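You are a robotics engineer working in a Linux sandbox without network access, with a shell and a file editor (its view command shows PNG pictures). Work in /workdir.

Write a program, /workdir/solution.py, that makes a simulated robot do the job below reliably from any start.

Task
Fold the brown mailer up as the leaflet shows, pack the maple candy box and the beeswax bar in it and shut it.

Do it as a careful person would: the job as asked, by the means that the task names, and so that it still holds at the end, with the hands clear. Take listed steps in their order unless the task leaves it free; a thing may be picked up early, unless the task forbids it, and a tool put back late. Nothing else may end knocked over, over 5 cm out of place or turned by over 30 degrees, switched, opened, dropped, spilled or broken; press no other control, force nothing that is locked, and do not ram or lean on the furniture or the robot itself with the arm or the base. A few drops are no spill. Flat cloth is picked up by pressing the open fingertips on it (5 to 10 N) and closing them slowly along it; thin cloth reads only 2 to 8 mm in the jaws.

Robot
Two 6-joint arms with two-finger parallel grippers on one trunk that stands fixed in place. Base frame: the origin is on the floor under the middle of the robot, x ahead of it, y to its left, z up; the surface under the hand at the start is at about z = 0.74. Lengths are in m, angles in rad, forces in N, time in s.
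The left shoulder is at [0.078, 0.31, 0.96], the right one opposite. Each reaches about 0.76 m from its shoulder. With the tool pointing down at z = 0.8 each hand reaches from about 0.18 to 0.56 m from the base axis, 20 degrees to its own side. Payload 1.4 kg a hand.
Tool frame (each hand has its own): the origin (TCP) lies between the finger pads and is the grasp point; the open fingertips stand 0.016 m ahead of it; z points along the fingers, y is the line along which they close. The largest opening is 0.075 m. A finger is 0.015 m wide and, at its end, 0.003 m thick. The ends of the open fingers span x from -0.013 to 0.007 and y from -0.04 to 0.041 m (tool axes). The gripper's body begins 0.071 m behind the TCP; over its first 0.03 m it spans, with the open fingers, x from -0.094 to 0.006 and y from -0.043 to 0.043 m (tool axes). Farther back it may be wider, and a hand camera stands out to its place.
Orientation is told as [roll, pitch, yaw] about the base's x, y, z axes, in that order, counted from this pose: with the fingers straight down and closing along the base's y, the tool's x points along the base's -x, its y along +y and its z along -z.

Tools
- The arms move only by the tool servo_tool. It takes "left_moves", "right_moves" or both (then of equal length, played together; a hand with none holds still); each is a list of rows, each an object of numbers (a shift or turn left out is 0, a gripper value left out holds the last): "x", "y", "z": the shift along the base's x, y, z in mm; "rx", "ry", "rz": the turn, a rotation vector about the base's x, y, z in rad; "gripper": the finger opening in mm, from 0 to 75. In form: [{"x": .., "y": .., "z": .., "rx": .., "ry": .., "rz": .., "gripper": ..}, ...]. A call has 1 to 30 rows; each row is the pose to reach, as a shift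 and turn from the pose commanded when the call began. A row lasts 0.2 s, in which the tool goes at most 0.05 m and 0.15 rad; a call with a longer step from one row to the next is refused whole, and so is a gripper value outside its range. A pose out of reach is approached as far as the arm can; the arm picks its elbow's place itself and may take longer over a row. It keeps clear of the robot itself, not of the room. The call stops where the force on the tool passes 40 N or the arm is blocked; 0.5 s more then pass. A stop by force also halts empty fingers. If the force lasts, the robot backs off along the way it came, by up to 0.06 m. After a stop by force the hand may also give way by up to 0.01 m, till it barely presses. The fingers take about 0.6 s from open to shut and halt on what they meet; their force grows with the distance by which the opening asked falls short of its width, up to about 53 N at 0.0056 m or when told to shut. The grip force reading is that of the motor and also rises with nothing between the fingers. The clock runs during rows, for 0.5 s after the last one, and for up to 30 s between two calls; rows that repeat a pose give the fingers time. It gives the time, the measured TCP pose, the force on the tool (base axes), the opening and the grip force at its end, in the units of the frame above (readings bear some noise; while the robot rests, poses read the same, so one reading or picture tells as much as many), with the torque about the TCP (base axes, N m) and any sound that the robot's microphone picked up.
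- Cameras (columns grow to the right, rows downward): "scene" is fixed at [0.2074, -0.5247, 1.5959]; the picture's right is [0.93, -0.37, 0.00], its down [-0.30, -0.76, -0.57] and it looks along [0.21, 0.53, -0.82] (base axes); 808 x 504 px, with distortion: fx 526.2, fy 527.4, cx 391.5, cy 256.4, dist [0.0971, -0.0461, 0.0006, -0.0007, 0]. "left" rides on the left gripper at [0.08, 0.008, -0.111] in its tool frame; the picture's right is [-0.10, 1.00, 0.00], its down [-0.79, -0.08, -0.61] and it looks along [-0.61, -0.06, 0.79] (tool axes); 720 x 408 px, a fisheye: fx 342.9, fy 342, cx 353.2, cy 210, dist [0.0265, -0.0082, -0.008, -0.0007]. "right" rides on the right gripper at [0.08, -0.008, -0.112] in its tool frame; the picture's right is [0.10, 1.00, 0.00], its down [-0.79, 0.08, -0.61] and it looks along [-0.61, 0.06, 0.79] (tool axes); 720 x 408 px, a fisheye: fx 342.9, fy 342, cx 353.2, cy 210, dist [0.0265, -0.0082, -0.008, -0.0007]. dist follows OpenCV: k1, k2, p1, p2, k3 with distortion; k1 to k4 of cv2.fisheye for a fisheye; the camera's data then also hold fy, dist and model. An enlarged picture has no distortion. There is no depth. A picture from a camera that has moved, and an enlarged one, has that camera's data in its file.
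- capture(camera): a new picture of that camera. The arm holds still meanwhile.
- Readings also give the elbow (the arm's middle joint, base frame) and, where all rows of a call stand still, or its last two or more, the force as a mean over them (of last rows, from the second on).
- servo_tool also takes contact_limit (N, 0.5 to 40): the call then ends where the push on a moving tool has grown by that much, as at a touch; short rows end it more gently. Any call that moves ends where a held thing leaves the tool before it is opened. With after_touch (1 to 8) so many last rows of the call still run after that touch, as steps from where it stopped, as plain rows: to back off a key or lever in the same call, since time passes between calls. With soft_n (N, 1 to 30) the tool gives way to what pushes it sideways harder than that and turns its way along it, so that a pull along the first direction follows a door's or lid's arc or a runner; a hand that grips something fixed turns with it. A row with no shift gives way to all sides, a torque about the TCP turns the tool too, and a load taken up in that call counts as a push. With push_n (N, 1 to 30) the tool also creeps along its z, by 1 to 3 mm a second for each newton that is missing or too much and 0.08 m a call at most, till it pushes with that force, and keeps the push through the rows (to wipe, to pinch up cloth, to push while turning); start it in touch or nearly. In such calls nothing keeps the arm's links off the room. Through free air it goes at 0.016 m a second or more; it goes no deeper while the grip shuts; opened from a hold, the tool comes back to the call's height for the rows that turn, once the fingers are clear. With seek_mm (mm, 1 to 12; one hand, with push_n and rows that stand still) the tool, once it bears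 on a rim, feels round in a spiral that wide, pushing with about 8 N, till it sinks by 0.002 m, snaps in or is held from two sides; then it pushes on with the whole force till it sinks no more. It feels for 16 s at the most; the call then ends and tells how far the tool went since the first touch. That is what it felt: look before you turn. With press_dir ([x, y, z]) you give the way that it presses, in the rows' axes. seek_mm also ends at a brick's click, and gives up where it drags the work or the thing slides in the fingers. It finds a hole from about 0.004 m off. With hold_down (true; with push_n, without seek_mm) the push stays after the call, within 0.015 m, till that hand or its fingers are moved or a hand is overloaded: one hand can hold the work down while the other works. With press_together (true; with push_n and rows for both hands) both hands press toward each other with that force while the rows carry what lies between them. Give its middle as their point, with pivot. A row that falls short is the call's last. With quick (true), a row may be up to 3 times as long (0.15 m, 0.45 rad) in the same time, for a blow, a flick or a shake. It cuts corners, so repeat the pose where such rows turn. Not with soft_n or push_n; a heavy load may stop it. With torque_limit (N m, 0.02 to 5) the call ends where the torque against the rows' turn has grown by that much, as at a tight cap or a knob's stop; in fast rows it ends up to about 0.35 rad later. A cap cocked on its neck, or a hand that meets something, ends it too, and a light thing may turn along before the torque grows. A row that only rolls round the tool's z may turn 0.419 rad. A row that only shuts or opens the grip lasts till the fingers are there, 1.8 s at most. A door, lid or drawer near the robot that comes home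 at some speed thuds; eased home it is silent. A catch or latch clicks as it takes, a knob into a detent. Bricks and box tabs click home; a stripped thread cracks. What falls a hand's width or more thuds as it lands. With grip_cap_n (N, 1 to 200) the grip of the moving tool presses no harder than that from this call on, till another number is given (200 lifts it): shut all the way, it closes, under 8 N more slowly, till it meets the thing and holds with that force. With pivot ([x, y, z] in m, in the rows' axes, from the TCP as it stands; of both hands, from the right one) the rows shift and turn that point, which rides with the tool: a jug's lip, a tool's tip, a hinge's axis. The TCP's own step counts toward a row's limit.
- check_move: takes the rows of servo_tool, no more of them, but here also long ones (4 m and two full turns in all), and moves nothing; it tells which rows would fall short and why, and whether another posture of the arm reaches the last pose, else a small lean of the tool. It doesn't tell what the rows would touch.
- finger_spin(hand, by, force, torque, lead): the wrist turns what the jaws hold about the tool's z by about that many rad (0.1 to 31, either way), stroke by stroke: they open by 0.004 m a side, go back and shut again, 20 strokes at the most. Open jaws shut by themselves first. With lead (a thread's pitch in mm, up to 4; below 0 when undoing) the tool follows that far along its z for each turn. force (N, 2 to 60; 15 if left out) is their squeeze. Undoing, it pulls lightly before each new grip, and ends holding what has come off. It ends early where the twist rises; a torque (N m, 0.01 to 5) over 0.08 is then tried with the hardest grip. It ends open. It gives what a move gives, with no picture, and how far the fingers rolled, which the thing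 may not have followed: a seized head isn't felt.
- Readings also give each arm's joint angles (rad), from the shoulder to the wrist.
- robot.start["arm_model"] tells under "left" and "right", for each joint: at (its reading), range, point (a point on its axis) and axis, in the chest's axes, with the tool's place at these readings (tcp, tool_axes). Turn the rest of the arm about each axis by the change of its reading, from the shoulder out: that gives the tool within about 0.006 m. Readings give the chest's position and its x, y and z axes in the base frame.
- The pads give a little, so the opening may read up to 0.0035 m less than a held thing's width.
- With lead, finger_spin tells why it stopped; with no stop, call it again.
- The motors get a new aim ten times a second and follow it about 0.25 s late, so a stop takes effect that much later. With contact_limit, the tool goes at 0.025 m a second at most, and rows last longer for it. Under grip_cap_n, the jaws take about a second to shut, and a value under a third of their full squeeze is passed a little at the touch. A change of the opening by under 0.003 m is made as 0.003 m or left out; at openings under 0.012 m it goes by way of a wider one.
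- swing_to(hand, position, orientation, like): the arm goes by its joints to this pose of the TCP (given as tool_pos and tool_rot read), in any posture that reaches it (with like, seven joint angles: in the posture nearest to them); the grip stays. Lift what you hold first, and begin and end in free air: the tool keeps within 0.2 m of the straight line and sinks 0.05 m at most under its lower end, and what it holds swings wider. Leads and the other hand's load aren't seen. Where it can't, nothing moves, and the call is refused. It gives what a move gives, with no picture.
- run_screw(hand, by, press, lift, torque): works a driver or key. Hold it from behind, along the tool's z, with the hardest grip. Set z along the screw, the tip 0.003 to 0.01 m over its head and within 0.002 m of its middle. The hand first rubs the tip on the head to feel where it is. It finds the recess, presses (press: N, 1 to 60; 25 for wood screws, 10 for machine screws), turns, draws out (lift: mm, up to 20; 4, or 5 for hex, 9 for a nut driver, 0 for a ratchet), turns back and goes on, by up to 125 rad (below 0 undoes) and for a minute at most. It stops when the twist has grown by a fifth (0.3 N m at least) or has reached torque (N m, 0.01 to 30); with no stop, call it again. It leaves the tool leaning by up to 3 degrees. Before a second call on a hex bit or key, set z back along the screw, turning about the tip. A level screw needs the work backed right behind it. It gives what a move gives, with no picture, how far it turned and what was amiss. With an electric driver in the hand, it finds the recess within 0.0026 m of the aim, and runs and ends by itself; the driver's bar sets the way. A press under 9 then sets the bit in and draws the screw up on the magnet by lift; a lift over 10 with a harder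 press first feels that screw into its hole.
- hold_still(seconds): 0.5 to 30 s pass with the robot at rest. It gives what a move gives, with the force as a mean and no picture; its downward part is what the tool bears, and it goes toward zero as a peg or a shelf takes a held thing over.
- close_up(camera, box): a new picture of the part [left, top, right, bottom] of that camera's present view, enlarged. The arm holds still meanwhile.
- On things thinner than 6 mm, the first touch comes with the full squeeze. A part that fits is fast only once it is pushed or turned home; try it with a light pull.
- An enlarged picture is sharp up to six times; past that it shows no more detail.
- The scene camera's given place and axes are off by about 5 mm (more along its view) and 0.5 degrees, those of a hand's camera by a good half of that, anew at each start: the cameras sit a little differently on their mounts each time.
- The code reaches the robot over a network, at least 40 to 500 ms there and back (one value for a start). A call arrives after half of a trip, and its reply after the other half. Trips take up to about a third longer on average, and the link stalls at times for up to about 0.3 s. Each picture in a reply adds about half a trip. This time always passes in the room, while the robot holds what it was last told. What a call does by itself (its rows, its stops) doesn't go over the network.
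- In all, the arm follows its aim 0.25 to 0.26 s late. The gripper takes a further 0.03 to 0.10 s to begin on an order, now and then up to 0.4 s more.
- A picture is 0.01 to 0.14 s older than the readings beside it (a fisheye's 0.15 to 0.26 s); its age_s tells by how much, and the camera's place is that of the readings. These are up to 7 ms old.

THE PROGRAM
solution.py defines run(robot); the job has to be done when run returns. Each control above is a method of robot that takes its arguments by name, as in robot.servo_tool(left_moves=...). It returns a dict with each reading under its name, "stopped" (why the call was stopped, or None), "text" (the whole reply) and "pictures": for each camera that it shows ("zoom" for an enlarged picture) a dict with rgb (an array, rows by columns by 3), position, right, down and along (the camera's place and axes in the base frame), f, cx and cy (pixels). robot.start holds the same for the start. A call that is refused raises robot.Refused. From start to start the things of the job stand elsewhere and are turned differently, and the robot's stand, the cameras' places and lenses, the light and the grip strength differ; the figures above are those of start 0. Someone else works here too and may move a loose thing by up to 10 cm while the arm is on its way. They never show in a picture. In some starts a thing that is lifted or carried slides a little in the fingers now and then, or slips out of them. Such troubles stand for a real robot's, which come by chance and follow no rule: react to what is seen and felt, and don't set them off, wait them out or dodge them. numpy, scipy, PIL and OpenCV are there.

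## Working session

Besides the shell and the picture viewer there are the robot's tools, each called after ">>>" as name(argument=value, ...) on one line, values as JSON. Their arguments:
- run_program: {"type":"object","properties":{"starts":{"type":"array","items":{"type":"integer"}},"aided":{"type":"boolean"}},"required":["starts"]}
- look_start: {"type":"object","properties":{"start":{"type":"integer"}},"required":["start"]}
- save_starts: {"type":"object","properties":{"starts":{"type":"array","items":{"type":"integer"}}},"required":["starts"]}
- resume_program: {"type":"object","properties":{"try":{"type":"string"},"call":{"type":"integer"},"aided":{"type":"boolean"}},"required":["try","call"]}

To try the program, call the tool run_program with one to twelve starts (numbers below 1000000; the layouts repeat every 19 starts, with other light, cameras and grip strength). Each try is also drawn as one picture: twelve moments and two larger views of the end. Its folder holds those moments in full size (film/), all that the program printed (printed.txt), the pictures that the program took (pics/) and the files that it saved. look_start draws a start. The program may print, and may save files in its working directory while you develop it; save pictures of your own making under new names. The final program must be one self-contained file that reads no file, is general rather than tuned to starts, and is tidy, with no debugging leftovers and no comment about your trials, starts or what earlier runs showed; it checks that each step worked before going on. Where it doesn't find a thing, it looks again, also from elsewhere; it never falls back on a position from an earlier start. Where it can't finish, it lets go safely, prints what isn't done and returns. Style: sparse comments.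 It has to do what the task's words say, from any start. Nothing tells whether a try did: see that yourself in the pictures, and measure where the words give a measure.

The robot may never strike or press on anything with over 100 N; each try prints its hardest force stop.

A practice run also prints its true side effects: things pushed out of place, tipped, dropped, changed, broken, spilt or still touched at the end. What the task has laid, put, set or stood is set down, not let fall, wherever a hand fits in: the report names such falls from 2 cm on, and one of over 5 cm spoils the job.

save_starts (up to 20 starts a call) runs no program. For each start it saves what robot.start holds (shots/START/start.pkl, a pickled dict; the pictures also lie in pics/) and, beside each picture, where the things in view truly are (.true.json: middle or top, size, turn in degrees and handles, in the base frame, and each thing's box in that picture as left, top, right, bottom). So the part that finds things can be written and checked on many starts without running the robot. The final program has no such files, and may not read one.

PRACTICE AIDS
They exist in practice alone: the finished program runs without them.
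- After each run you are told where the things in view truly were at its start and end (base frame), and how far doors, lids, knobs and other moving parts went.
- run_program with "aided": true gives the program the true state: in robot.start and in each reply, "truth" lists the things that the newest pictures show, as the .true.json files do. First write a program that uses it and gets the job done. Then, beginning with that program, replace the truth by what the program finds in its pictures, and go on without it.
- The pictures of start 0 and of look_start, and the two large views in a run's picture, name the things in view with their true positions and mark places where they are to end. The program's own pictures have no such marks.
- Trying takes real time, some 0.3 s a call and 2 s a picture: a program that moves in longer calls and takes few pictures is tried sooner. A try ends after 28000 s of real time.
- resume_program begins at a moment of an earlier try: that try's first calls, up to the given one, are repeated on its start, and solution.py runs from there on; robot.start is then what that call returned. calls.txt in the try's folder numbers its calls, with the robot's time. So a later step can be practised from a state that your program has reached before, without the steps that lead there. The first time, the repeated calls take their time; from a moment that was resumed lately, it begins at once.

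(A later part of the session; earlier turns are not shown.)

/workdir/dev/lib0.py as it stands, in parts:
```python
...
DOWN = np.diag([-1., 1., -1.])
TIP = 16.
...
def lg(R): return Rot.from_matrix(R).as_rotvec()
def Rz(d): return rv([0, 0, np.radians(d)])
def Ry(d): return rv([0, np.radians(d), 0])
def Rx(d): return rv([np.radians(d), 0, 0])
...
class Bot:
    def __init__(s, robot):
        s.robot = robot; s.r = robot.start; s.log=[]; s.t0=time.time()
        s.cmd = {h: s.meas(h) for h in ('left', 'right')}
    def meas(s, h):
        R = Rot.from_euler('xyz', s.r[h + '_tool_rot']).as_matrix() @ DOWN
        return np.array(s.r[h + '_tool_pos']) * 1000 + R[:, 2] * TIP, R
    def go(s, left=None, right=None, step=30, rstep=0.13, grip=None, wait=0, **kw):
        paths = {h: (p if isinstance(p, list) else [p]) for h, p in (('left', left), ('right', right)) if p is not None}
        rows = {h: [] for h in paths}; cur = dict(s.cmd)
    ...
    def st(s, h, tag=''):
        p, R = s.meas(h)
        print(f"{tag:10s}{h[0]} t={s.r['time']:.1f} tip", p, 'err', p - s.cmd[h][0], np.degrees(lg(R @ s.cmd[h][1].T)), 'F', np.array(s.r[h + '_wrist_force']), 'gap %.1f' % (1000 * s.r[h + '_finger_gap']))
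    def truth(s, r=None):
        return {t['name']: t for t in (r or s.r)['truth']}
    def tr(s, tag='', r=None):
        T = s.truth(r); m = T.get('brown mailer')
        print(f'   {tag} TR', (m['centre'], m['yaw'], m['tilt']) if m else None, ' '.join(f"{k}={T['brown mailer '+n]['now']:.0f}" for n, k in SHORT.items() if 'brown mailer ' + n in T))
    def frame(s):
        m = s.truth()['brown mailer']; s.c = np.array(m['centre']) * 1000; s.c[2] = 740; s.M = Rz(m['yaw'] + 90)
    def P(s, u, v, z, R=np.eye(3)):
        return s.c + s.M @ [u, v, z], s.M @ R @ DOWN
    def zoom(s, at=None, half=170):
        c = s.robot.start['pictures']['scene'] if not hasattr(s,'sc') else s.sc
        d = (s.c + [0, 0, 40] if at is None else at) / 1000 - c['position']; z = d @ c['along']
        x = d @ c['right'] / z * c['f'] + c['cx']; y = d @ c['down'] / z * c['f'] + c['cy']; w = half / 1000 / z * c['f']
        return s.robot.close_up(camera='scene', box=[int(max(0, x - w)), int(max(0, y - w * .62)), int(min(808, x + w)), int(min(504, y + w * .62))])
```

View /workdir/dev/a.png

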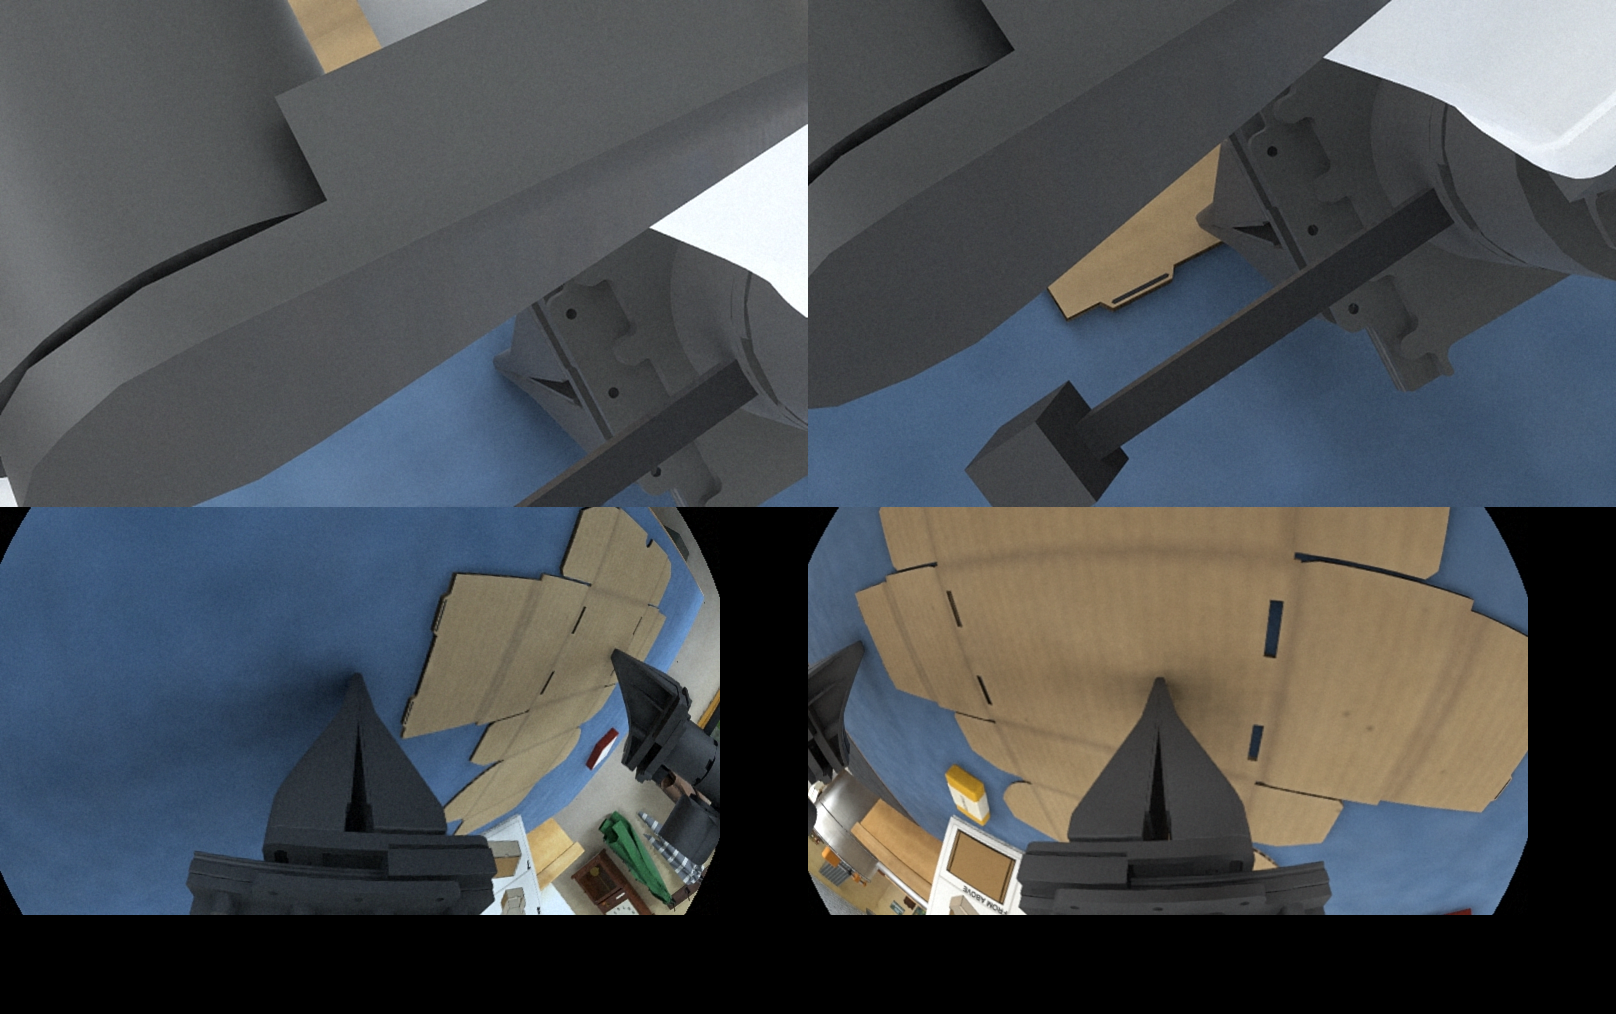

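```bash
cd /workdir && cat > dev/e2.py <<'EOF'
def run(robot):
    import sys
    b=Bot(robot); b.frame(); P=b.P
    RL=Rx(-20)
    b.go(left=P(0,40,100,RL),right=P(0,-250,100,Rx(30)),grip=0)
    b.go(left=P(0,40,-22,RL),step=15); b.st('left')
    def ang():
        T=b.truth(); return [T.get('brown mailer right '+n,{}).get('now') for n in ('outer wall','wall top','inner wall')]
    for gap,tilt in ((0,30),(0,55),(40,20),(40,40),(40,60)):
        R=Rx(tilt); o=R@[0,gap/2,0]
        Q=lambda v,z:P(0,v+o[1],z+o[2],R)
        b.go(right=Q(-232,40),grip=gap)
        b.go(right=Q(-228,-5),step=10)
        print(gap,tilt)
        for v,z in ((-215,-3),(-205,-2),(-198,0),(-198,6),(-198,12),(-198,20)):
            b.go(right=Q(v,z),step=3)
            p,Rm=b.meas('right'); p=b.M.T@(p-Rm[:,1]*gap/2-b.c)
            print('   ',v,z,p,b.r['right_wrist_force'],ang())
            if z==0: robot.close_up(camera='right',box=[250,120,430,220])
        b.go(right=Q(-240,25),step=10); print(ang())
    print(time.time()-b.t0)
    print(' '*2500)
EOF
cat dev/lib0.py dev/e2.py > solution.py; cat > dev/p.sh <<'EOF'
#!/bin/bash
d=runs/$(ls runs | tail -${1:-1} | head -1); echo $d; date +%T; grep -v '^ *$' $d/printed.txt; ls $d/pics | grep png | grep -v ^000 | tr '\n' ' '
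EOF
chmod +x dev/p.sh
```

```text
(no output)
```

>>> run_program(starts=[4], aided=true)

```text
start 4: the program ran to its end; ended at 68 s after 52 calls; force stops 0; side effects: gift box is still touched; picture: runs/004_start4/film.png
truly, at the start (base frame, m): brown mailer middle [0.419, 0.02, 0.741], turned -72.0 degrees; maple candy box middle [0.542, 0.26, 0.749], turned -105.0 degrees; brown mailer inside top [0.423, 0.021, 0.743], turned -72.0 degrees; beeswax bar middle [0.485, -0.336, 0.748], turned 107.0 degrees; brown mailer right front ear middle [0.372, -0.109, 0.741], turned to -0.0 degrees (shut 90.0, open 0.0); brown mailer front wall middle [0.338, -0.006, 0.741], turned to 0.0 degrees (shut 90.0, open 0.0); brown mailer right outer wall middle [0.455, -0.094, 0.741], turned to -0.0 degrees (shut 90.0, open 0.0); brown mailer right wall top middle [0.466, -0.128, 0.741], turned to 0.0 degrees (shut 90.0, open 0.0); brown mailer right inner wall middle [0.476, -0.16, 0.741], turned to 0.0 degrees (shut 90.0, open 0.0); brown mailer left front ear middle [0.306, 0.098, 0.741], turned to -0.0 degrees (shut 90.0, open 0.0); brown mailer right back ear middle [0.532, -0.058, 0.741], turned to 0.0 degrees (shut 90.0, open 0.0); brown mailer back wall middle [0.5, 0.046, 0.741], turned to -0.0 degrees (shut 90.0, open 0.0); brown mailer left outer wall middle [0.382, 0.134, 0.741], turned to -0.0 degrees (shut 90.0, open 0.0); brown mailer left inner wall middle [0.361, 0.2, 0.741], turned to 0.0 degrees (shut 90.0, open 0.0); brown mailer left wall top middle [0.372, 0.167, 0.741], turned to 0.0 degrees (shut 90.0, open 0.0); brown mailer right lid wing middle [0.611, -0.024, 0.741], turned to 0.0 degrees (shut 90.0, open 0.0)
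truly, at the end (base frame, m): brown mailer middle [0.42, 0.016, 0.741], turned -72.0 degrees; maple candy box middle [0.542, 0.26, 0.749], turned -105.0 degrees; brown mailer inside top [0.424, 0.018, 0.743], turned -72.0 degrees; beeswax bar middle [0.485, -0.336, 0.748], turned 107.0 degrees; brown mailer right inner wall middle [0.478, -0.164, 0.742], turned to 0.0 degrees (shut 90.0, open 0.0); brown mailer left outer wall middle [0.384, 0.131, 0.742], turned to 0.0 degrees (shut 90.0, open 0.0); brown mailer right wall top middle [0.468, -0.131, 0.742], turned to -0.0 degrees (shut 90.0, open 0.0); brown mailer left back ear middle [0.467, 0.146, 0.742], turned to 0.0 degrees (shut 90.0, open 0.0); brown mailer back wall middle [0.502, 0.043, 0.741], turned to -0.0 degrees (shut 90.0, open 0.0); brown mailer left wall top middle [0.373, 0.164, 0.742], turned to -0.0 degrees (shut 90.0, open 0.0); brown mailer left front ear middle [0.307, 0.094, 0.742], turned to 0.0 degrees (shut 90.0, open 0.0); brown mailer front wall middle [0.339, -0.01, 0.742], turned to 0.0 degrees (shut 90.0, open 0.0); brown mailer right outer wall middle [0.457, -0.098, 0.742], turned to 0.0 degrees (shut 90.0, open 0.0); brown mailer left inner wall middle [0.363, 0.196, 0.742], turned to -0.0 degrees (shut 90.0, open 0.0); brown mailer right back ear middle [0.534, -0.061, 0.742], turned to 0.0 degrees (shut 90.0, open 0.0); brown mailer right front ear middle [0.373, -0.113, 0.742], turned to 0.0 degrees (shut 90.0, open 0.0)
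truly, parts that move: brown mailer right front ear turns from 90 (shut) to 0 (open) degrees: -0 at the start, -0 to -0 on the way, 0 at the end; brown mailer front wall turns from 90 (shut) to 0 (open) degrees: 0 at the start, 0 to 0 on the way, 0 at the end; brown mailer right outer wall turns from 90 (shut) to 0 (open) degrees: -0 at the start, -0 to -0 on the way, 0 at the end; brown mailer right wall top turns from 90 (shut) to 0 (open) degrees: 0 at the start, 0 to 0 on the way, -0 at the end; brown mailer right inner wall turns from 90 (shut) to 0 (open) degrees: 0 at the start, 0 to 0 on the way, 0 at the end; brown mailer left front ear turns from 90 (shut) to 0 (open) degrees: -0 at the start, -0 to -0 on the way, 0 at the end; brown mailer right back ear turns from 90 (shut) to 0 (open) degrees: 0 at the start, 0 to 0 on the way, 0 at the end; brown mailer back wall turns from 90 (shut) to 0 (open) degrees: -0 at the start, -0 to -0 on the way, -0 at the end
```

```bash
cd /workdir && dev/p.sh
```

```text
runs/004_start4
08:23:39
          l t=6.2 tip [412.   59.  743.2] err [ 5.3  1.  25.2] [-0.4 -0.7  0.1] F [-2.5  4.3 10. ] gap 0.0
0 30
    -215 -3 [   3.4 -232.7    4.3] [4.5, -5.3, 5.7] [0.0, 0.0, 0.0]
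    -205 -2 [   3.7 -227.3    4.6] [4.5, -4.0, 4.9] [0.0, 0.0, 0.0]
    -198 0 [   4.1 -219.6    4.8] [4.9, -4.8, 5.7] [0.0, -0.0, 0.0]
    -198 6 [   3.7 -219.2    5.3] [2.8, -5.9, 3.6] [0.0, -0.0, 0.0]
    -198 12 [   3.4 -218.9    5.6] [4.4, -4.3, 2.3] [0.0, -0.0, 0.0]
    -198 20 [   2.3 -219.     6.1] [3.6, -3.0, -0.9] [0.0, -0.0, 0.0]
[0.0, 0.0, -0.0]
   !! ['right hand out of reach, approached as far as the arm can: row 3 (row 3: joint 4 at its end (1 is at the shoulder); short by 0.003 m and 0.087 rad)']
0 55
    -215 -3 [   0.4 -232.     5.7] [4.5, -5.6, 6.6] [0.0, 0.0, -0.0]
    -205 -2 [   0.1 -226.7    6. ] [5.1, -6.3, 7.3] [0.0, 0.0, -0.0]
    -198 0 [   0.6 -221.3    5.9] [6.0, -6.7, 6.1] [0.0, 0.0, -0.0]
    -198 6 [   0.2 -221.     6.4] [4.9, -5.9, 4.6] [0.0, 0.0, -0.0]
    -198 12 [   0.1 -220.7    6.7] [5.6, -4.9, 3.9] [0.0, 0.0, -0.0]
    -198 20 [  -0.2 -220.7    7.1] [1.2, -4.8, 2.6] [0.0, 0.0, -0.0]
[0.0, 0.0, -0.0]
40 20
    -215 -3 [   4.  -222.7    4.5] [0.6, 0.1, 0.4] [0.0, 0.0, -0.0]
    -205 -2 [   2.8 -216.6    3.2] [1.9, -0.4, 2.1] [-0.0, 0.0, -0.0]
    -198 0 [   2.5 -215.1    3.5] [1.8, -1.1, 1.6] [0.0, 0.0, -0.0]
    -198 6 [   1.9 -215.1    3.8] [1.9, -2.3, 1.0] [-0.0, 0.0, -0.0]
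    -198 12 [   1.6 -215.1    4.2] [2.3, -1.8, 1.1] [-0.0, 0.0, -0.0]
    -198 20 [  -5.5 -206.1    6.2] [1.9, 1.2, -1.7] [0.0, 0.0, -0.0]
[0.0, 0.0, -0.0]
40 40
    -215 -3 [   3.4 -235.6    3.9] [4.7, -3.2, 5.9] [0.0, 0.0, -0.0]
    -205 -2 [   3.3 -234.8    3.9] [4.7, -3.9, 6.6] [0.0, 0.0, -0.0]
    -198 0 [   4.4 -224.2    4.2] [5.0, -3.2, 6.1] [0.0, 0.0, -0.0]
    -198 6 [   3.6 -221.8    4.6] [3.5, -1.6, 0.4] [0.0, 0.0, -0.0]
    -198 12 [   2.6 -218.7    5. ] [2.1, -2.0, 1.1] [0.0, 0.0, -0.0]
    -198 20 [  -0.2 -218.7    6. ] [0.8, -2.4, -0.8] [0.0, 0.0, -0.0]
[0.0, 0.0, -0.0]
   !! ['right hand out of reach, approached as far as the arm can: row 3 (row 3: joint 4 at its end (1 is at the shoulder); short by 0.003 m and 0.052 rad)']
40 60
    -215 -3 [   1.2 -237.5    6.2] [5.7, -5.9, 7.2] [0.0, 0.0, -0.0]
    -205 -2 [   1.5 -234.3    6.2] [5.9, -5.8, 7.3] [0.0, 0.0, -0.0]
    -198 0 [   1.6 -228.     6.6] [5.5, -6.4, 6.6] [0.0, 0.0, -0.0]
    -198 6 [   1.7 -224.8    7. ] [3.6, -5.1, 6.8] [0.0, 0.0, -0.0]
    -198 12 [   1.3 -221.     7.4] [2.0, -4.0, 2.5] [0.0, -0.0, 0.0]
    -198 20 [   1.7 -220.8    7.9] [3.1, -2.9, 1.6] [0.0, -0.0, 0.0]
[0.0, -0.0, 0.0]
99.46839165687561
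010_zoom.png 022_zoom.png 034_zoom.png 046_zoom.png 058_zoom.png 
```

```bash
cd /workdir && cat > dev/mont.py <<'EOF'
import sys,glob,os
from PIL import Image, ImageDraw
# usage: mont.py ncols width run pattern...
nc=int(sys.argv[1]); w=int(sys.argv[2]); runs=sorted(glob.glob('runs/*'))
a=sys.argv[3]; d=runs[int(a)] if a.startswith('-') else [r for r in runs if os.path.basename(r).startswith(a)][0] if a!='.' else '.'
fs=[]
for p in sys.argv[4:]: fs+=sorted(f for f in glob.glob(f'{d}/pics/{p}.png')+glob.glob(f'{d}/{p}.png')+glob.glob(f'{d}/{p}.jpg') if '/000_' not in f or p.startswith('000'))
ims=[Image.open(f).convert('RGB') for f in fs]
ims=[i.resize((w,i.height*w//i.width),Image.LANCZOS) for i in ims]
h=max(i.height for i in ims)
W=Image.new('RGB',(w*min(nc,len(ims)),h*((len(ims)+nc-1)//nc)))
for k,i in enumerate(ims):
    ImageDraw.Draw(i).text((2,2),os.path.basename(fs[k])[:-4],fill=(255,255,0),stroke_width=1,stroke_fill=(0,0,0)); W.paste(i,((k%nc)*w,(k//nc)*h))
W.save('dev/a.png'); print(d,W.size)
EOF
python3 dev/mont.py 3 400 -1 '*zoom'
```

```text
runs/004_start4 (1200, 800)
```

View /workdir/dev/a.png

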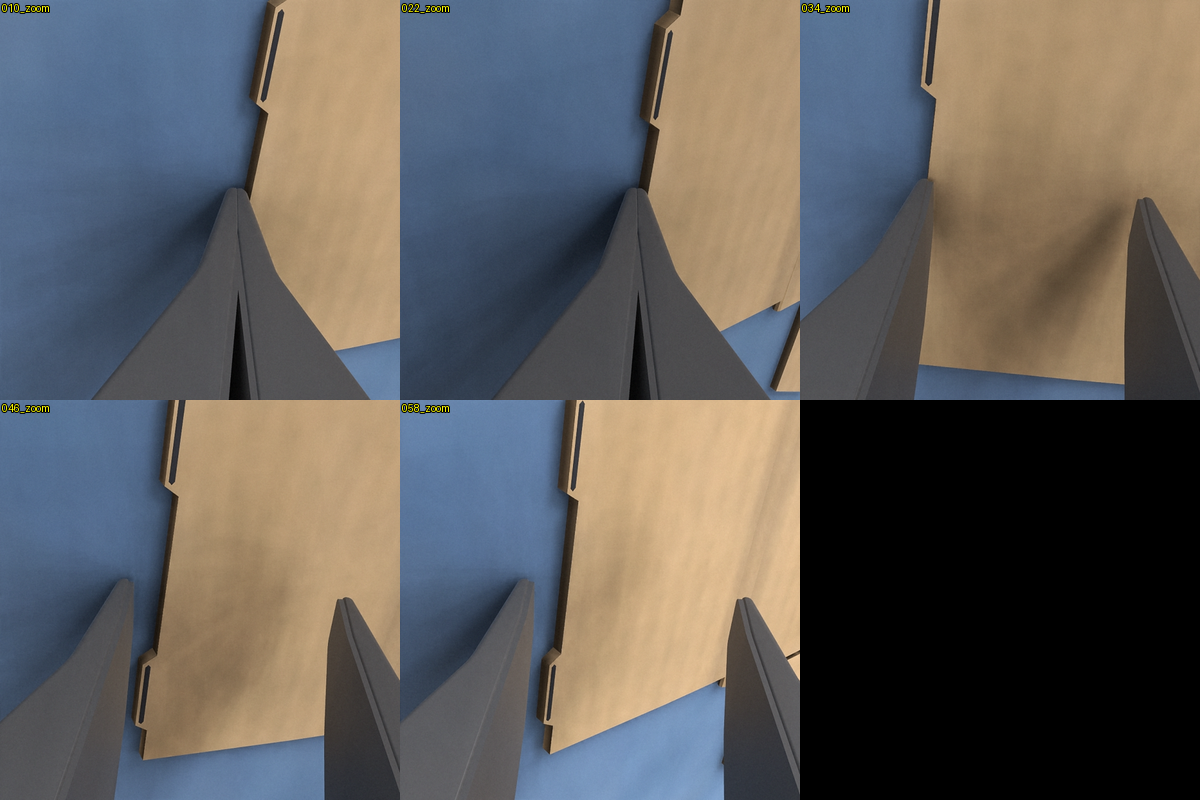

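```bash
cd /workdir && python3 - <<'EOF'
s=open('dev/lib0.py').read()
s=s.replace("            extra=[","            s.log.append((dict(s.cmd),{k:v for k,v in s.r.items() if k!='pictures'}))\n            extra=[")
s+='''
class Kin:
    def __init__(s, m, chest=(0, 0, .96)):
        j = [0, 1, 3, 4, 5, 6]; s.j = j
        s.at = np.array(m['at'])[j]; s.lim = np.array(m['range'])[j]
        s.pt = (np.array(m['point'])[j] + chest) * 1000; s.ax = np.array(m['axis'])[j]; s.ax /= np.linalg.norm(s.ax, axis=1)[:, None]
        s.R = Rot.from_matrix(np.array(m['tool_axes']).T).as_matrix(); s.tip = (np.array(m['tcp']) + chest) * 1000 + s.R[:, 2] * TIP
    def chain(s, q):
        R = np.eye(3); t = np.zeros(3); P = []; A = []
        Q = Rot.from_rotvec(s.ax * (q - s.at)[:, None]).as_matrix()
        for i in range(6):
            P.append(R @ s.pt[i] + t); A.append(R @ s.ax[i])
            R = R @ Q[i]; t = P[-1] - R @ s.pt[i]
        return R @ s.tip + t, R @ s.R, np.array(P), np.array(A)
    def jac(s, q, at=None):
        p, R, P, A = s.chain(q)
        return np.r_[np.cross(A, (p if at is None else at) - P).T, A.T]
    def ik(s, pose, q):
        q = np.array(q, float)
        for _ in range(40):
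            p, R, P, A = s.chain(q); e = np.r_[pose[0] - p, 200 * lg(pose[1] @ R.T)]
            if np.abs(e).max() < .01: break
            J = np.r_[np.cross(A, p - P).T, 200 * A.T]
            d = np.linalg.solve(J.T @ J + 20 * np.eye(6), J.T @ e); q = np.clip(q + d / max(1, np.abs(d).max() / .4), *s.lim.T)
        return q, np.abs(e).max()
'''
open('dev/lib0.py','w').write(s)
s=open('dev/e2.py').read()
s=s.replace("((-215,-3),(-205,-2),(-198,0),(-198,6),(-198,12),(-198,20))","((-215,-3),(-205,2),(-195,8),(-190,16),(-190,22),(-190,28),(-190,34),(-190,44))").replace("if z==0:","if z==44:")
s=s.replace("    print(time.time()-b.t0)","    pickle.dump((robot.start['arm_model'],b.log),open('log.pkl','wb'))")
open('dev/e2.py','w').write(s)
EOF
cat dev/lib0.py dev/e2.py > solution.py
```

```text
(no output)
```

>>> run_program(starts=[4], aided=true)

```text
start 4: the program ran to its end; ended at 84 s after 62 calls; force stops 0; side effects: gift box is still touched; picture: runs/005_start4/film.png
truly, at the start (base frame, m): brown mailer middle [0.419, 0.02, 0.741], turned -72.0 degrees; maple candy box middle [0.542, 0.26, 0.749], turned -105.0 degrees; brown mailer inside top [0.423, 0.021, 0.743], turned -72.0 degrees; beeswax bar middle [0.485, -0.336, 0.748], turned 107.0 degrees; brown mailer right front ear middle [0.372, -0.109, 0.741], turned to -0.0 degrees (shut 90.0, open 0.0); brown mailer front wall middle [0.338, -0.006, 0.741], turned to 0.0 degrees (shut 90.0, open 0.0); brown mailer right outer wall middle [0.455, -0.094, 0.741], turned to -0.0 degrees (shut 90.0, open 0.0); brown mailer right wall top middle [0.466, -0.128, 0.741], turned to 0.0 degrees (shut 90.0, open 0.0); brown mailer right inner wall middle [0.476, -0.16, 0.741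], turned to 0.0 degrees (shut 90.0, open 0.0); brown mailer left front ear middle [0.306, 0.098, 0.741], turned to -0.0 degrees (shut 90.0, open 0.0); brown mailer right back ear middle [0.532, -0.058, 0.741], turned to 0.0 degrees (shut 90.0, open 0.0); brown mailer back wall middle [0.5, 0.046, 0.741], turned to -0.0 degrees (shut 90.0, open 0.0); brown mailer left outer wall middle [0.382, 0.134, 0.741], turned to -0.0 degrees (shut 90.0, open 0.0); brown mailer left inner wall middle [0.361, 0.2, 0.741], turned to 0.0 degrees (shut 90.0, open 0.0); brown mailer left wall top middle [0.372, 0.167, 0.741], turned to 0.0 degrees (shut 90.0, open 0.0); brown mailer right lid wing middle [0.611, -0.024, 0.741], turned to 0.0 degrees (shut 90.0, open 0.0)
truly, at the end (base frame, m): brown mailer middle [0.421, 0.016, 0.741], turned -72.0 degrees; maple candy box middle [0.542, 0.26, 0.749], turned -105.0 degrees; brown mailer inside top [0.424, 0.017, 0.743], turned -72.0 degrees; beeswax bar middle [0.485, -0.336, 0.748], turned 107.0 degrees; brown mailer right inner wall middle [0.478, -0.164, 0.743], turned to 1.2 degrees (shut 90.0, open 0.0); brown mailer left outer wall middle [0.384, 0.13, 0.742], turned to 0.0 degrees (shut 90.0, open 0.0); brown mailer right wall top middle [0.468, -0.132, 0.742], turned to 1.1 degrees (shut 90.0, open 0.0); brown mailer left back ear middle [0.467, 0.145, 0.742], turned to 0.0 degrees (shut 90.0, open 0.0); brown mailer back wall middle [0.502, 0.042, 0.741], turned to 0.0 degrees (shut 90.0, open 0.0); brown mailer left wall top middle [0.373, 0.163, 0.742], turned to -0.0 degrees (shut 90.0, open 0.0); brown mailer left front ear middle [0.307, 0.094, 0.742], turned to 0.0 degrees (shut 90.0, open 0.0); brown mailer front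 wall middle [0.339, -0.01, 0.742], turned to 0.0 degrees (shut 90.0, open 0.0); brown mailer right outer wall middle [0.457, -0.098, 0.742], turned to 0.1 degrees (shut 90.0, open 0.0); brown mailer left inner wall middle [0.363, 0.196, 0.742], turned to -0.0 degrees (shut 90.0, open 0.0); brown mailer right back ear middle [0.534, -0.062, 0.742], turned to 0.0 degrees (shut 90.0, open 0.0); brown mailer right front ear middle [0.374, -0.113, 0.742], turned to 0.0 degrees (shut 90.0, open 0.0)
truly, parts that move: brown mailer right front ear turns from 90 (shut) to 0 (open) degrees: -0 at the start, -0 to -0 on the way, 0 at the end; brown mailer front wall turns from 90 (shut) to 0 (open) degrees: 0 at the start, 0 to 0 on the way, 0 at the end; brown mailer right outer wall turns from 90 (shut) to 0 (open) degrees: -0 at the start, -0 to 6.8 on the way, 0.1 at the end; brown mailer right wall top turns from 90 (shut) to 0 (open) degrees: 0 at the start, 0 to 5.3 on the way, 1.1 at the end; brown mailer right inner wall turns from 90 (shut) to 0 (open) degrees: 0 at the start, 0 to 4.8 on the way, 1.2 at the end; brown mailer left front ear turns from 90 (shut) to 0 (open) degrees: -0 at the start, -0 to -0 on the way, 0 at the end; brown mailer right back ear turns from 90 (shut) to 0 (open) degrees: 0 at the start, 0 to 0 on the way, 0 at the end; brown mailer back wall turns from 90 (shut) to 0 (open) degrees: -0 at the start, -0 to -0 on the way, 0 at the end
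```

```bash
cd /workdir && dev/p.sh; cat > dev/id.py <<'EOF'
import sys,glob; sys.path.insert(0,'dev')
from lib0 import *
d=sorted(glob.glob('runs/*'))[-1]
am,log=pickle.load(open(glob.glob(d+'/**/log.pkl',recursive=True)[0],'rb'))
np.set_printoptions(precision=3)
for h in ['right']:
    k=Kin(am[h]); E=[];T=[];FK=[]
    for cmd,r in log:
        q=np.array(r[h+'_joint angles'])[k.j]
        R=Rot.from_euler('xyz', r[h + '_tool_rot']).as_matrix() @ DOWN; p=np.array(r[h+'_tool_pos'])*1000
        qm,_=k.ik((p+R[:,2]*TIP,R),q); FK.append(qm-q)
        qc,e=k.ik(cmd[h],q)
        J=k.jac(q,p); J[:3]/=1000
        T.append(J.T@np.r_[r[h+'_wrist_force'],r[h+'_ft_torque']]); E.append(qm-qc)
    E=np.array(E);T=np.array(T); print('fk',np.mean(FK,0),np.std(FK,0))
    for j in range(6):
        c=np.polyfit(E[:,j],T[:,j],1); print(j,c,np.std(T[:,j]-np.polyval(c,E[:,j])),T[:,j].std())
    for i in (0,2,12,13,23,24,34,35): print(E[i],T[i])
EOF
python3 dev/id.py
```

```text
runs/005_start4
08:26:49
          l t=6.6 tip [411.9  59.1 743.3] err [ 5.2  1.1 25.3] [-0.4 -0.7  0.1] F [-2.2  4.   9.3] gap 0.0
0 30
    -215 -3 [   4.8 -232.9    4.8] [4.7, -4.5, 5.0] [0.0, 0.0, 0.0]
    -205 2 [   4.2 -223.4    5. ] [4.7, -3.1, 4.2] [-0.0, 0.0, 0.0]
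    -195 8 [   3.4 -219.1    5.3] [4.9, -4.9, 3.6] [0.0, -0.0, -0.0]
    -190 16 [   3.3 -218.2    5.5] [5.8, -5.3, 0.6] [0.0, -0.0, -0.0]
    -190 22 [   0.7 -218.2    5.8] [4.6, -4.4, -0.8] [0.0, -0.0, -0.0]
    -190 28 [  -1.1 -201.9   12. ] [2.1, 0.6, -0.9] [0.0, -0.0, -0.0]
    -190 34 [  -4.2 -191.2   19.6] [1.9, 0.6, -1.5] [0.0, -0.0, -0.0]
    -190 44 [  -7.8 -190.3   25.4] [0.1, -0.5, -1.0] [0.0, -0.0, -0.0]
[0.0, -0.0, -0.0]
   !! ['right hand out of reach, approached as far as the arm can: row 3 (row 3: joint 4 at its end (1 is at the shoulder); short by 0.003 m and 0.105 rad)']
0 55
    -215 -3 [   1.1 -232.2    5.5] [5.1, -5.4, 7.5] [0.0, -0.0, -0.0]
    -205 2 [   0.6 -226.1    6. ] [6.3, -5.6, 6.6] [0.0, 0.0, -0.0]
    -195 8 [   0.9 -221.     6.6] [4.7, -6.6, 4.6] [0.0, 0.0, -0.0]
    -190 16 [   0.4 -220.3    6.8] [4.5, -7.9, 2.9] [-0.0, 0.0, -0.0]
    -190 22 [   0.4 -220.2    7.1] [4.0, -6.9, 2.8] [-0.0, 0.0, -0.0]
    -190 28 [   0.3 -220.1    8. ] [5.7, -4.9, -0.4] [-0.0, 0.0, -0.0]
    -190 34 [   0.2 -219.9    8.5] [3.6, -5.6, -0.3] [-0.0, 0.0, -0.0]
    -190 44 [   0.2 -219.3   15. ] [2.7, -5.0, -0.8] [0.3, 2.6, 2.6]
[0.6, 1.0, 1.1]
40 20
    -215 -3 [   3.3 -222.6    2.9] [-0.1, -0.1, -0.5] [0.4, 1.0, 1.1]
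    -205 2 [   1.5 -218.     1. ] [1.4, -0.8, 0.2] [0.1, 0.9, 1.0]
    -195 8 [   1.1 -217.1    1.6] [2.0, -3.0, -0.6] [-0.0, 0.9, 1.0]
    -190 16 [   0.3 -216.2    2.4] [2.9, -3.1, -0.7] [-0.0, 0.4, 1.3]
    -190 22 [   0.4 -216.5    3.8] [2.8, -3.0, -1.5] [0.4, 0.6, 1.3]
    -190 28 [  -1.8 -216.1   10.1] [0.8, -4.2, -1.2] [2.8, 1.7, 1.4]
    -190 34 [  -3.7 -215.2   15.8] [1.1, -3.3, -0.4] [4.2, 3.0, 2.6]
    -190 44 [  -3.6 -213.6   26.2] [1.0, -2.7, 0.1] [6.8, 5.3, 4.7]
[-0.0, 0.4, 0.6]
40 40
    -215 -3 [   5.1 -235.8    4. ] [3.8, -2.6, 5.9] [-0.0, 0.4, 0.6]
    -205 2 [   4.6 -232.6    4.3] [4.4, -4.3, 4.1] [-0.0, 0.4, 0.6]
    -195 8 [   3.6 -219.1    4.9] [5.8, -2.8, 3.6] [0.0, 0.4, 0.5]
    -190 16 [   3.2 -218.4    5.2] [3.8, -3.4, 1.9] [0.0, 0.4, 0.5]
    -190 22 [   3.1 -218.2    5.6] [3.5, -3.5, -0.2] [-0.0, 0.4, 0.5]
    -190 28 [   3.1 -218.2    9.8] [4.9, -3.3, -1.9] [1.7, 0.4, 0.5]
    -190 34 [   2.9 -218.1   11.9] [2.6, -3.5, 0.2] [2.3, 0.9, 0.7]
    -190 44 [   2.6 -217.4   21.1] [1.9, -4.1, -0.8] [4.0, 3.3, 2.9]
[0.0, 0.5, 0.7]
40 60
    -215 -3 [   1.5 -235.5    6.3] [4.7, -5.7, 6.9] [0.0, 0.5, 0.7]
    -205 2 [   1.2 -230.9    7.1] [4.2, -4.7, 5.6] [0.0, 0.5, 0.7]
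    -195 8 [   0.7 -220.7    7.3] [5.6, -5.4, 4.2] [-0.0, 0.5, 0.7]
    -190 16 [   0.6 -220.2    8.1] [4.9, -6.0, 2.5] [0.0, 0.5, 0.7]
    -190 22 [   0.6 -220.2    8.4] [4.9, -6.0, 0.7] [0.0, 0.5, 0.7]
    -190 28 [   0.7 -220.2    8.4] [6.0, -4.4, 0.6] [0.0, 0.5, 0.7]
    -190 34 [   0.6 -220.4    8.7] [5.3, -3.1, -1.1] [0.0, 0.5, 0.7]
    -190 44 [  -2.2 -205.8   20.6] [2.7, -0.7, -0.6] [0.1, 1.1, 1.2]
[0.1, 1.1, 1.2]
016_zoom.png 031_zoom.png 045_zoom.png 060_zoom.png 074_zoom.png fk [ 0.     0.    -0.001  0.     0.     0.   ] [0.001 0.002 0.003 0.002 0.001 0.001]
0 [25.551 -1.864] 1.146712328283929 1.33839598799188
1 [ 6.994 -0.177] 1.0391621968608593 1.308591694768066
2 [-2.717 -0.303] 0.8768049160287225 1.0131748103384002
3 [2.706 0.026] 0.5338603767951492 0.6042438954674989
4 [1.259 0.104] 0.3034018080351213 0.32166968637934606
5 [ 0.377 -0.119] 0.10096483404735761 0.1044749205349016
[ 0.004 -0.064  0.091 -0.032  0.012  0.015] [ 0.422  0.419  0.657  0.593 -0.029  0.049]
[-0.005 -0.012  0.006  0.019  0.013 -0.007] [-0.432 -0.34  -0.392 -0.225  0.122  0.002]
[ 0.003 -0.035  0.037 -0.024  0.003  0.013] [ 0.566  0.73   1.057  0.8   -0.078  0.073]
[ 0.041 -0.048  0.004  0.033  0.183  0.158] [ 0.635  0.243  0.356  0.338 -0.09   0.039]
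[ 0.039 -0.044 -0.002  0.009  0.162  0.16 ] [ 0.395  0.435  0.514  0.457 -0.05   0.013]
[ 0.067 -0.022  0.074 -0.07   0.178  0.06 ] [-0.097 -0.805 -1.221 -0.86  -0.038 -0.049]
[ 0.069 -0.071  0.119 -0.098  0.21   0.088] [ 0.449  0.29   0.701  0.582 -0.16   0.04 ]
[ 0.057 -0.157  0.218 -0.199  0.215  0.121] [ 0.309  0.303  0.896  0.85  -0.012  0.025]
```

```bash
cd /workdir && python3 - <<'EOF'
s=open('dev/lib0.py').read()
s=s.replace("        s.cmd = {h: s.meas(h) for h in ('left', 'right')}\n","        s.cmd = {h: s.meas(h) for h in ('left', 'right')}\n        s.kin={h:Kin(robot.start['arm_model'][h]) for h in s.cmd}\n    def q(s,h): return np.array(s.r[h+'_joint angles'])[[0,1,3,4,5,6]]\n    def ok(s,h,pose,m=.06):\n        k=s.kin[h]; q,e=k.ik(pose,s.q(h)); return e<.1 and (q-k.lim[:,0]).min()>m and (k.lim[:,1]-q).min()>m and q[2]>.35\n")
open('dev/lib0.py','w').write(s)
EOF
cat > dev/e3.py <<'EOF'
def run(robot):
    b=Bot(robot); b.frame(); P=b.P; rng=np.random.default_rng(0); shots=[]
    park={'left':(np.array([300,400,900.]),DOWN),'right':(np.array([300,-400,900.]),DOWN)}
    b.go(**park,grip=40)
    for h,sg in (('left',1),('right',-1)):
        n=0
        while n<14:
            pose=P(rng.uniform(-60,100),sg*rng.uniform(-20,140),rng.uniform(45,120),Rx(-sg*rng.uniform(-15,45))@Ry(rng.uniform(-30,20))@Rz(-sg*rng.uniform(-20,100)))
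            if not b.ok(h,pose,.15): continue
            n+=1
            b.go(**{h:pose},wait=2,step=35,rstep=.14)
            r=robot.capture(camera=h); shots.append((h,b.log[-1],r['pictures'][h]))
            b.go(**{h:(pose[0]+rng.uniform(-15,15,3),pose[1])})
        b.go(**{h:park[h]})
    RL=Rx(-25)
    b.go(left=P(30,60,100,RL),grip=0)
    b.go(left=P(30,60,-22,RL),step=15); b.st('left')
    gap=50
    def Q(u,z,tilt):
        R=Ry(-tilt)@Rz(90); o=R@[0,-gap/2,0]
        return P(u+o[0],-55,z+o[2],R)
    b.go(right=Q(-126,60,30),grip=gap)
    b.go(right=Q(-126,-5,30),step=10); b.st('right')
    for u,z in ((-112,-3),(-100,2),(-92,8),(-90,16),(-90,24),(-90,32)):
        b.go(right=Q(u,z,30),step=3); b.st('right'); b.tr()
    def A(a,r=50): return Q(-54-r*np.cos(np.radians(a)),r*np.sin(np.radians(a)),np.interp(a,[50,130],[30,-15]))
    for a in (45,70,90,110,130):
        b.go(right=[A(x) for x in range(40,a+1,5)]); b.tr(f'at {a}')
        b.go(right=[A(x) for x in range(a,20,-10)]); b.tr('released')
        b.r=robot.hold_still(seconds=3); b.tr('later')
    b.zoom()
    pickle.dump((robot.start['arm_model'],b.log),open('log.pkl','wb'))
    pickle.dump(shots,open('shots.pkl','wb'))
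    print(' '*2500)
EOF
cat dev/lib0.py dev/e3.py > solution.py
```

```text
(no output)
```

>>> run_program(starts=[1], aided=true)

```text
start 1: the program ran to its end; ended at 184 s after 113 calls; force stops 0; side effects: gift box is still touched; picture: runs/006_start1/film.png
truly, at the start (base frame, m): brown mailer middle [0.337, -0.004, 0.741], turned -107.0 degrees; maple candy box middle [0.325, 0.377, 0.749], turned -147.0 degrees; brown mailer inside top [0.341, -0.005, 0.743], turned -107.0 degrees; beeswax bar middle [0.572, -0.384, 0.748], turned -78.0 degrees; brown mailer right wall top middle [0.293, -0.152, 0.741], turned to 0.0 degrees (shut 90.0, open 0.0); brown mailer right outer wall middle [0.303, -0.119, 0.741], turned to -0.0 degrees (shut 90.0, open 0.0); brown mailer left front ear middle [0.288, 0.124, 0.741], turned to -0.0 degrees (shut 90.0, open 0.0); brown mailer right inner wall middle [0.284, -0.185, 0.741], turned to 0.0 degrees (shut 90.0, open 0.0); brown mailer right back ear middle [0.387, -0.132, 0.741], turned to 0.0 degrees (shut 90.0, open 0.0); brown mailer front wall middle [0.256, 0.021, 0.741], turned to 0.0 degrees (shut 90.0, open 0.0); brown mailer right front ear middle [0.226, -0.084, 0.741], turned to -0.0 degrees (shut 90.0, open 0.0); brown mailer left outer wall middle [0.372, 0.111, 0.741], turned to -0.0 degrees (shut 90.0, open 0.0); brown mailer left wall top middle [0.382, 0.145, 0.741], turned to 0.0 degrees (shut 90.0, open 0.0); brown mailer left inner wall middle [0.391, 0.178, 0.741], turned to 0.0 degrees (shut 90.0, open 0.0); brown mailer back wall middle [0.42, -0.028, 0.741], turned to -0.0 degrees (shut 90.0, open 0.0); brown mailer right lid wing middle [0.472, -0.148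, 0.741], turned to 0.0 degrees (shut 90.0, open 0.0)
truly, at the end (base frame, m): brown mailer middle [0.337, -0.004, 0.741], turned -107.0 degrees; maple candy box middle [0.325, 0.377, 0.749], turned -147.0 degrees; brown mailer inside top [0.341, -0.005, 0.743], turned -107.0 degrees; beeswax bar middle [0.572, -0.384, 0.748], turned -78.0 degrees; brown mailer left outer wall middle [0.372, 0.111, 0.741], turned to -0.0 degrees (shut 90.0, open 0.0); brown mailer left back ear middle [0.449, 0.076, 0.742], turned to 0.0 degrees (shut 90.0, open 0.0); brown mailer left wall top middle [0.381, 0.144, 0.741], turned to -0.0 degrees (shut 90.0, open 0.0); brown mailer back wall middle [0.42, -0.029, 0.741], turned to -0.0 degrees (shut 90.0, open 0.0); brown mailer left inner wall middle [0.391, 0.177, 0.741], turned to 0.0 degrees (shut 90.0, open 0.0); brown mailer left front ear middle [0.288, 0.124, 0.742], turned to 0.0 degrees (shut 90.0, open 0.0); brown mailer right front ear middle [0.226, -0.084, 0.742], turned to 0.0 degrees (shut 90.0, open 0.0); brown mailer right outer wall middle [0.303, -0.119, 0.741], turned to -0.0 degrees (shut 90.0, open 0.0); brown mailer right wall top middle [0.293, -0.153, 0.741], turned to -0.0 degrees (shut 90.0, open 0.0); brown mailer front wall middle [0.256, 0.02, 0.741], turned to -0.0 degrees (shut 90.0, open 0.0); brown mailer left lid wing middle [0.529, 0.044, 0.742], turned to 0.0 degrees (shut 90.0, open 0.0); brown mailer right inner wall middle [0.284, -0.185, 0.741], turned to 0.0 degrees (shut 90.0, open 0.0)
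truly, parts that move: brown mailer right wall top turns from 90 (shut) to 0 (open) degrees: 0 at the start, 0 to 0 on the way, -0 at the end; brown mailer right outer wall turns from 90 (shut) to 0 (open) degrees: -0 at the start, -0 to -0 on the way, -0 at the end; brown mailer left front ear turns from 90 (shut) to 0 (open) degrees: -0 at the start, -0 to -0 on the way, 0 at the end; brown mailer right inner wall turns from 90 (shut) to 0 (open) degrees: 0 at the start, 0 to 0 on the way, 0 at the end; brown mailer right back ear turns from 90 (shut) to 0 (open) degrees: 0 at the start, 0 to 0 on the way, 0 at the end; brown mailer front wall turns from 90 (shut) to 0 (open) degrees: 0 at the start, 0 to 0 on the way, -0 at the end; brown mailer right front ear turns from 90 (shut) to 0 (open) degrees: -0 at the start, -0 to -0 on the way, 0 at the end; brown mailer left outer wall turns from 90 (shut) to 0 (open) degrees: -0 at the start, -0 to -0 on the way, -0 at the end
```

```bash
cd /workdir && dev/p.sh | sed -E 's/ [A-Za-z]+=-?0\b//g'; python3 dev/id.py
```

```text
runs/006_start1
08:30:54
          l t=125.5 tip [386.   44.5 742.9] err [ 2.8 -0.1 24.9] [-0.8 -0.4 -0.1] F [0.  3.6 8.5] gap 0.0
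   !! ["right hand out of reach, approached as far as the arm can: row 13 (row 13: the arm would meet the robot's body; short by 0.007 m and 0.017 rad)", 'stops so far: 1', "stopped in row 14 (right hand): the arm was blocked (arm near the robot's body); the commanded pose is now the measured one"]
   !! ["right hand out of reach, approached as far as the arm can: row 3 (row 3: the arm would meet the robot's body; short by 0.013 m and 0.035 rad)", 'stops so far: 1']
          r t=130.2 tip [228.5 -99.6 821.8] err [  7.4 -73.5  74.3] [  4.    5.3 -12.1] F [-0.5  0.1  1.6] gap 50.0
   !! ['stops so far: 1']
          r t=131.9 tip [ 236.3 -101.6  821.8] err [  1.8 -71.5  72.3] [  4.    5.3 -11.9] F [-1.3 -0.6  0. ] gap 50.0
    TR ([0.337, -0.004, 0.741], -107.0, 0)
   !! ['stops so far: 1']
          r t=133.6 tip [ 248.8 -106.8  824.3] err [  2.8 -73.1  69.8] [  3.6   5.3 -12. ] F [-0.3 -1.6 -0.4] gap 50.0
    TR ([0.337, -0.004, 0.741], -107.0, 0)
   !! ['stops so far: 1']
          r t=135.2 tip [ 257.2 -109.6  826.7] err [  3.5 -73.6  66.2] [  3.5   5.4 -12. ] F [-1.2 -0.6 -0.1] gap 50.0
    TR ([0.337, -0.004, 0.741], -107.0, 0)
   !! ['stops so far: 1']
          r t=136.5 tip [ 258.8 -109.9  831. ] err [  3.3 -73.2  62.5] [  3.1   5.5 -11.9] F [-0.7  1.  -0.9] gap 50.0
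    TR ([0.337, -0.004, 0.741], -107.0, 0)
   !! ['stops so far: 1']
          r t=137.9 tip [ 259.3 -109.4  839.3] err [  3.7 -72.8  62.8] [  3.    5.6 -11.9] F [-0.5  0.9 -1.6] gap 50.0
    TR ([0.337, -0.004, 0.741], -107.0, 0)
   !! ['stops so far: 1']
          r t=139.2 tip [ 259.1 -109.8  847.4] err [  3.6 -73.1  62.9] [  3.1   5.5 -11.9] F [-1.1  0.1 -1.2] gap 50.0
    TR ([0.337, -0.004, 0.741], -107.0, 0)
   !! ['stops so far: 1']
   at 45 TR ([0.337, -0.004, 0.741], -107.0, 0)
   !! ['stops so far: 1']
   released TR ([0.337, -0.004, 0.741], -107.0, 0)
   later TR ([0.337, -0.004, 0.741], -107.0, 0)
   !! ['stops so far: 1']
   at 70 TR ([0.337, -0.004, 0.741], -107.0, 0)
   !! ['stops so far: 1']
   released TR ([0.337, -0.004, 0.741], -107.0, 0)
   later TR ([0.337, -0.004, 0.741], -107.0, 0)
   !! ['stops so far: 1']
   at 90 TR ([0.337, -0.004, 0.741], -107.0, 0)
   !! ['stops so far: 1']
   released TR ([0.337, -0.004, 0.741], -107.0, 0)
   later TR ([0.337, -0.004, 0.741], -107.0, 0)
   !! ['stops so far: 1']
   at 110 TR ([0.337, -0.004, 0.741], -107.0, 0)
   !! ['stops so far: 1']
   released TR ([0.337, -0.004, 0.741], -107.0, 0)
   later TR ([0.337, -0.004, 0.741], -107.0, 0)
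   !! ['stops so far: 1']
   at 130 TR ([0.337, -0.004, 0.741], -107.0, 0)
   !! ['stops so far: 1']
   released TR ([0.337, -0.004, 0.741], -107.0, 0)
   later TR ([0.337, -0.004, 0.741], -107.0, 0)
004_left.png 007_left.png 011_left.png 014_left.png 018_left.png 021_left.png 025_left.png 028_left.png 032_left.png 035_left.png 039_left.png 042_left.png 046_left.png 049_left.png 054_right.png 058_right.png 061_right.png 065_right.png 069_right.png 073_right.png 076_right.png 080_right.png 083_right.png 087_right.png 090_right.png 094_right.png 097_right.png 101_right.png 136_zoom.png fk [ 0.001 -0.    -0.     0.    -0.     0.   ] [0.001 0.001 0.001 0.001 0.001 0.001]
0 [0.017 0.054] 0.20582045579890254 0.20582495289592523
1 [-0.072  0.05 ] 0.2116871877952528 0.21189519666993162
2 [-0.07   0.118] 0.4624441979124466 0.46246447748982994
3 [-0.087  0.09 ] 0.29710459636191927 0.29720922445277165
4 [ 0.228 -0.026] 0.1103661839880928 0.11083360372293401
5 [1.375 0.011] 0.04994077156151899 0.052859001782434974
[-0.    -0.009 -0.012  0.018  0.003  0.021] [-0.126 -0.092 -0.162 -0.045  0.042  0.033]
[ 0.001 -0.009 -0.012  0.015  0.003  0.006] [ 0.044 -0.069  0.195  0.235 -0.015  0.045]
[ 0.001 -0.009 -0.012  0.015  0.003  0.006] [ 0.233  0.224  0.093 -0.08  -0.159  0.065]
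[ 0.001 -0.009 -0.012  0.015  0.003  0.006] [-0.116  0.009 -0.023  0.01   0.077  0.002]
[ 0.001 -0.009 -0.012  0.015  0.003  0.006] [ 0.072  0.162  0.464  0.293 -0.069  0.054]
[ 0.001 -0.009 -0.012  0.015  0.003  0.006] [ 0.102 -0.199 -0.24  -0.002 -0.046  0.023]
[-0.008  0.009 -0.013 -0.01  -0.01  -0.01 ] [-0.288  0.174 -0.132 -0.189  0.119 -0.037]
[-0.007  0.009 -0.004 -0.007 -0.012 -0.015] [-0.137  0.175 -0.081 -0.139  0.095 -0.01 ]
```

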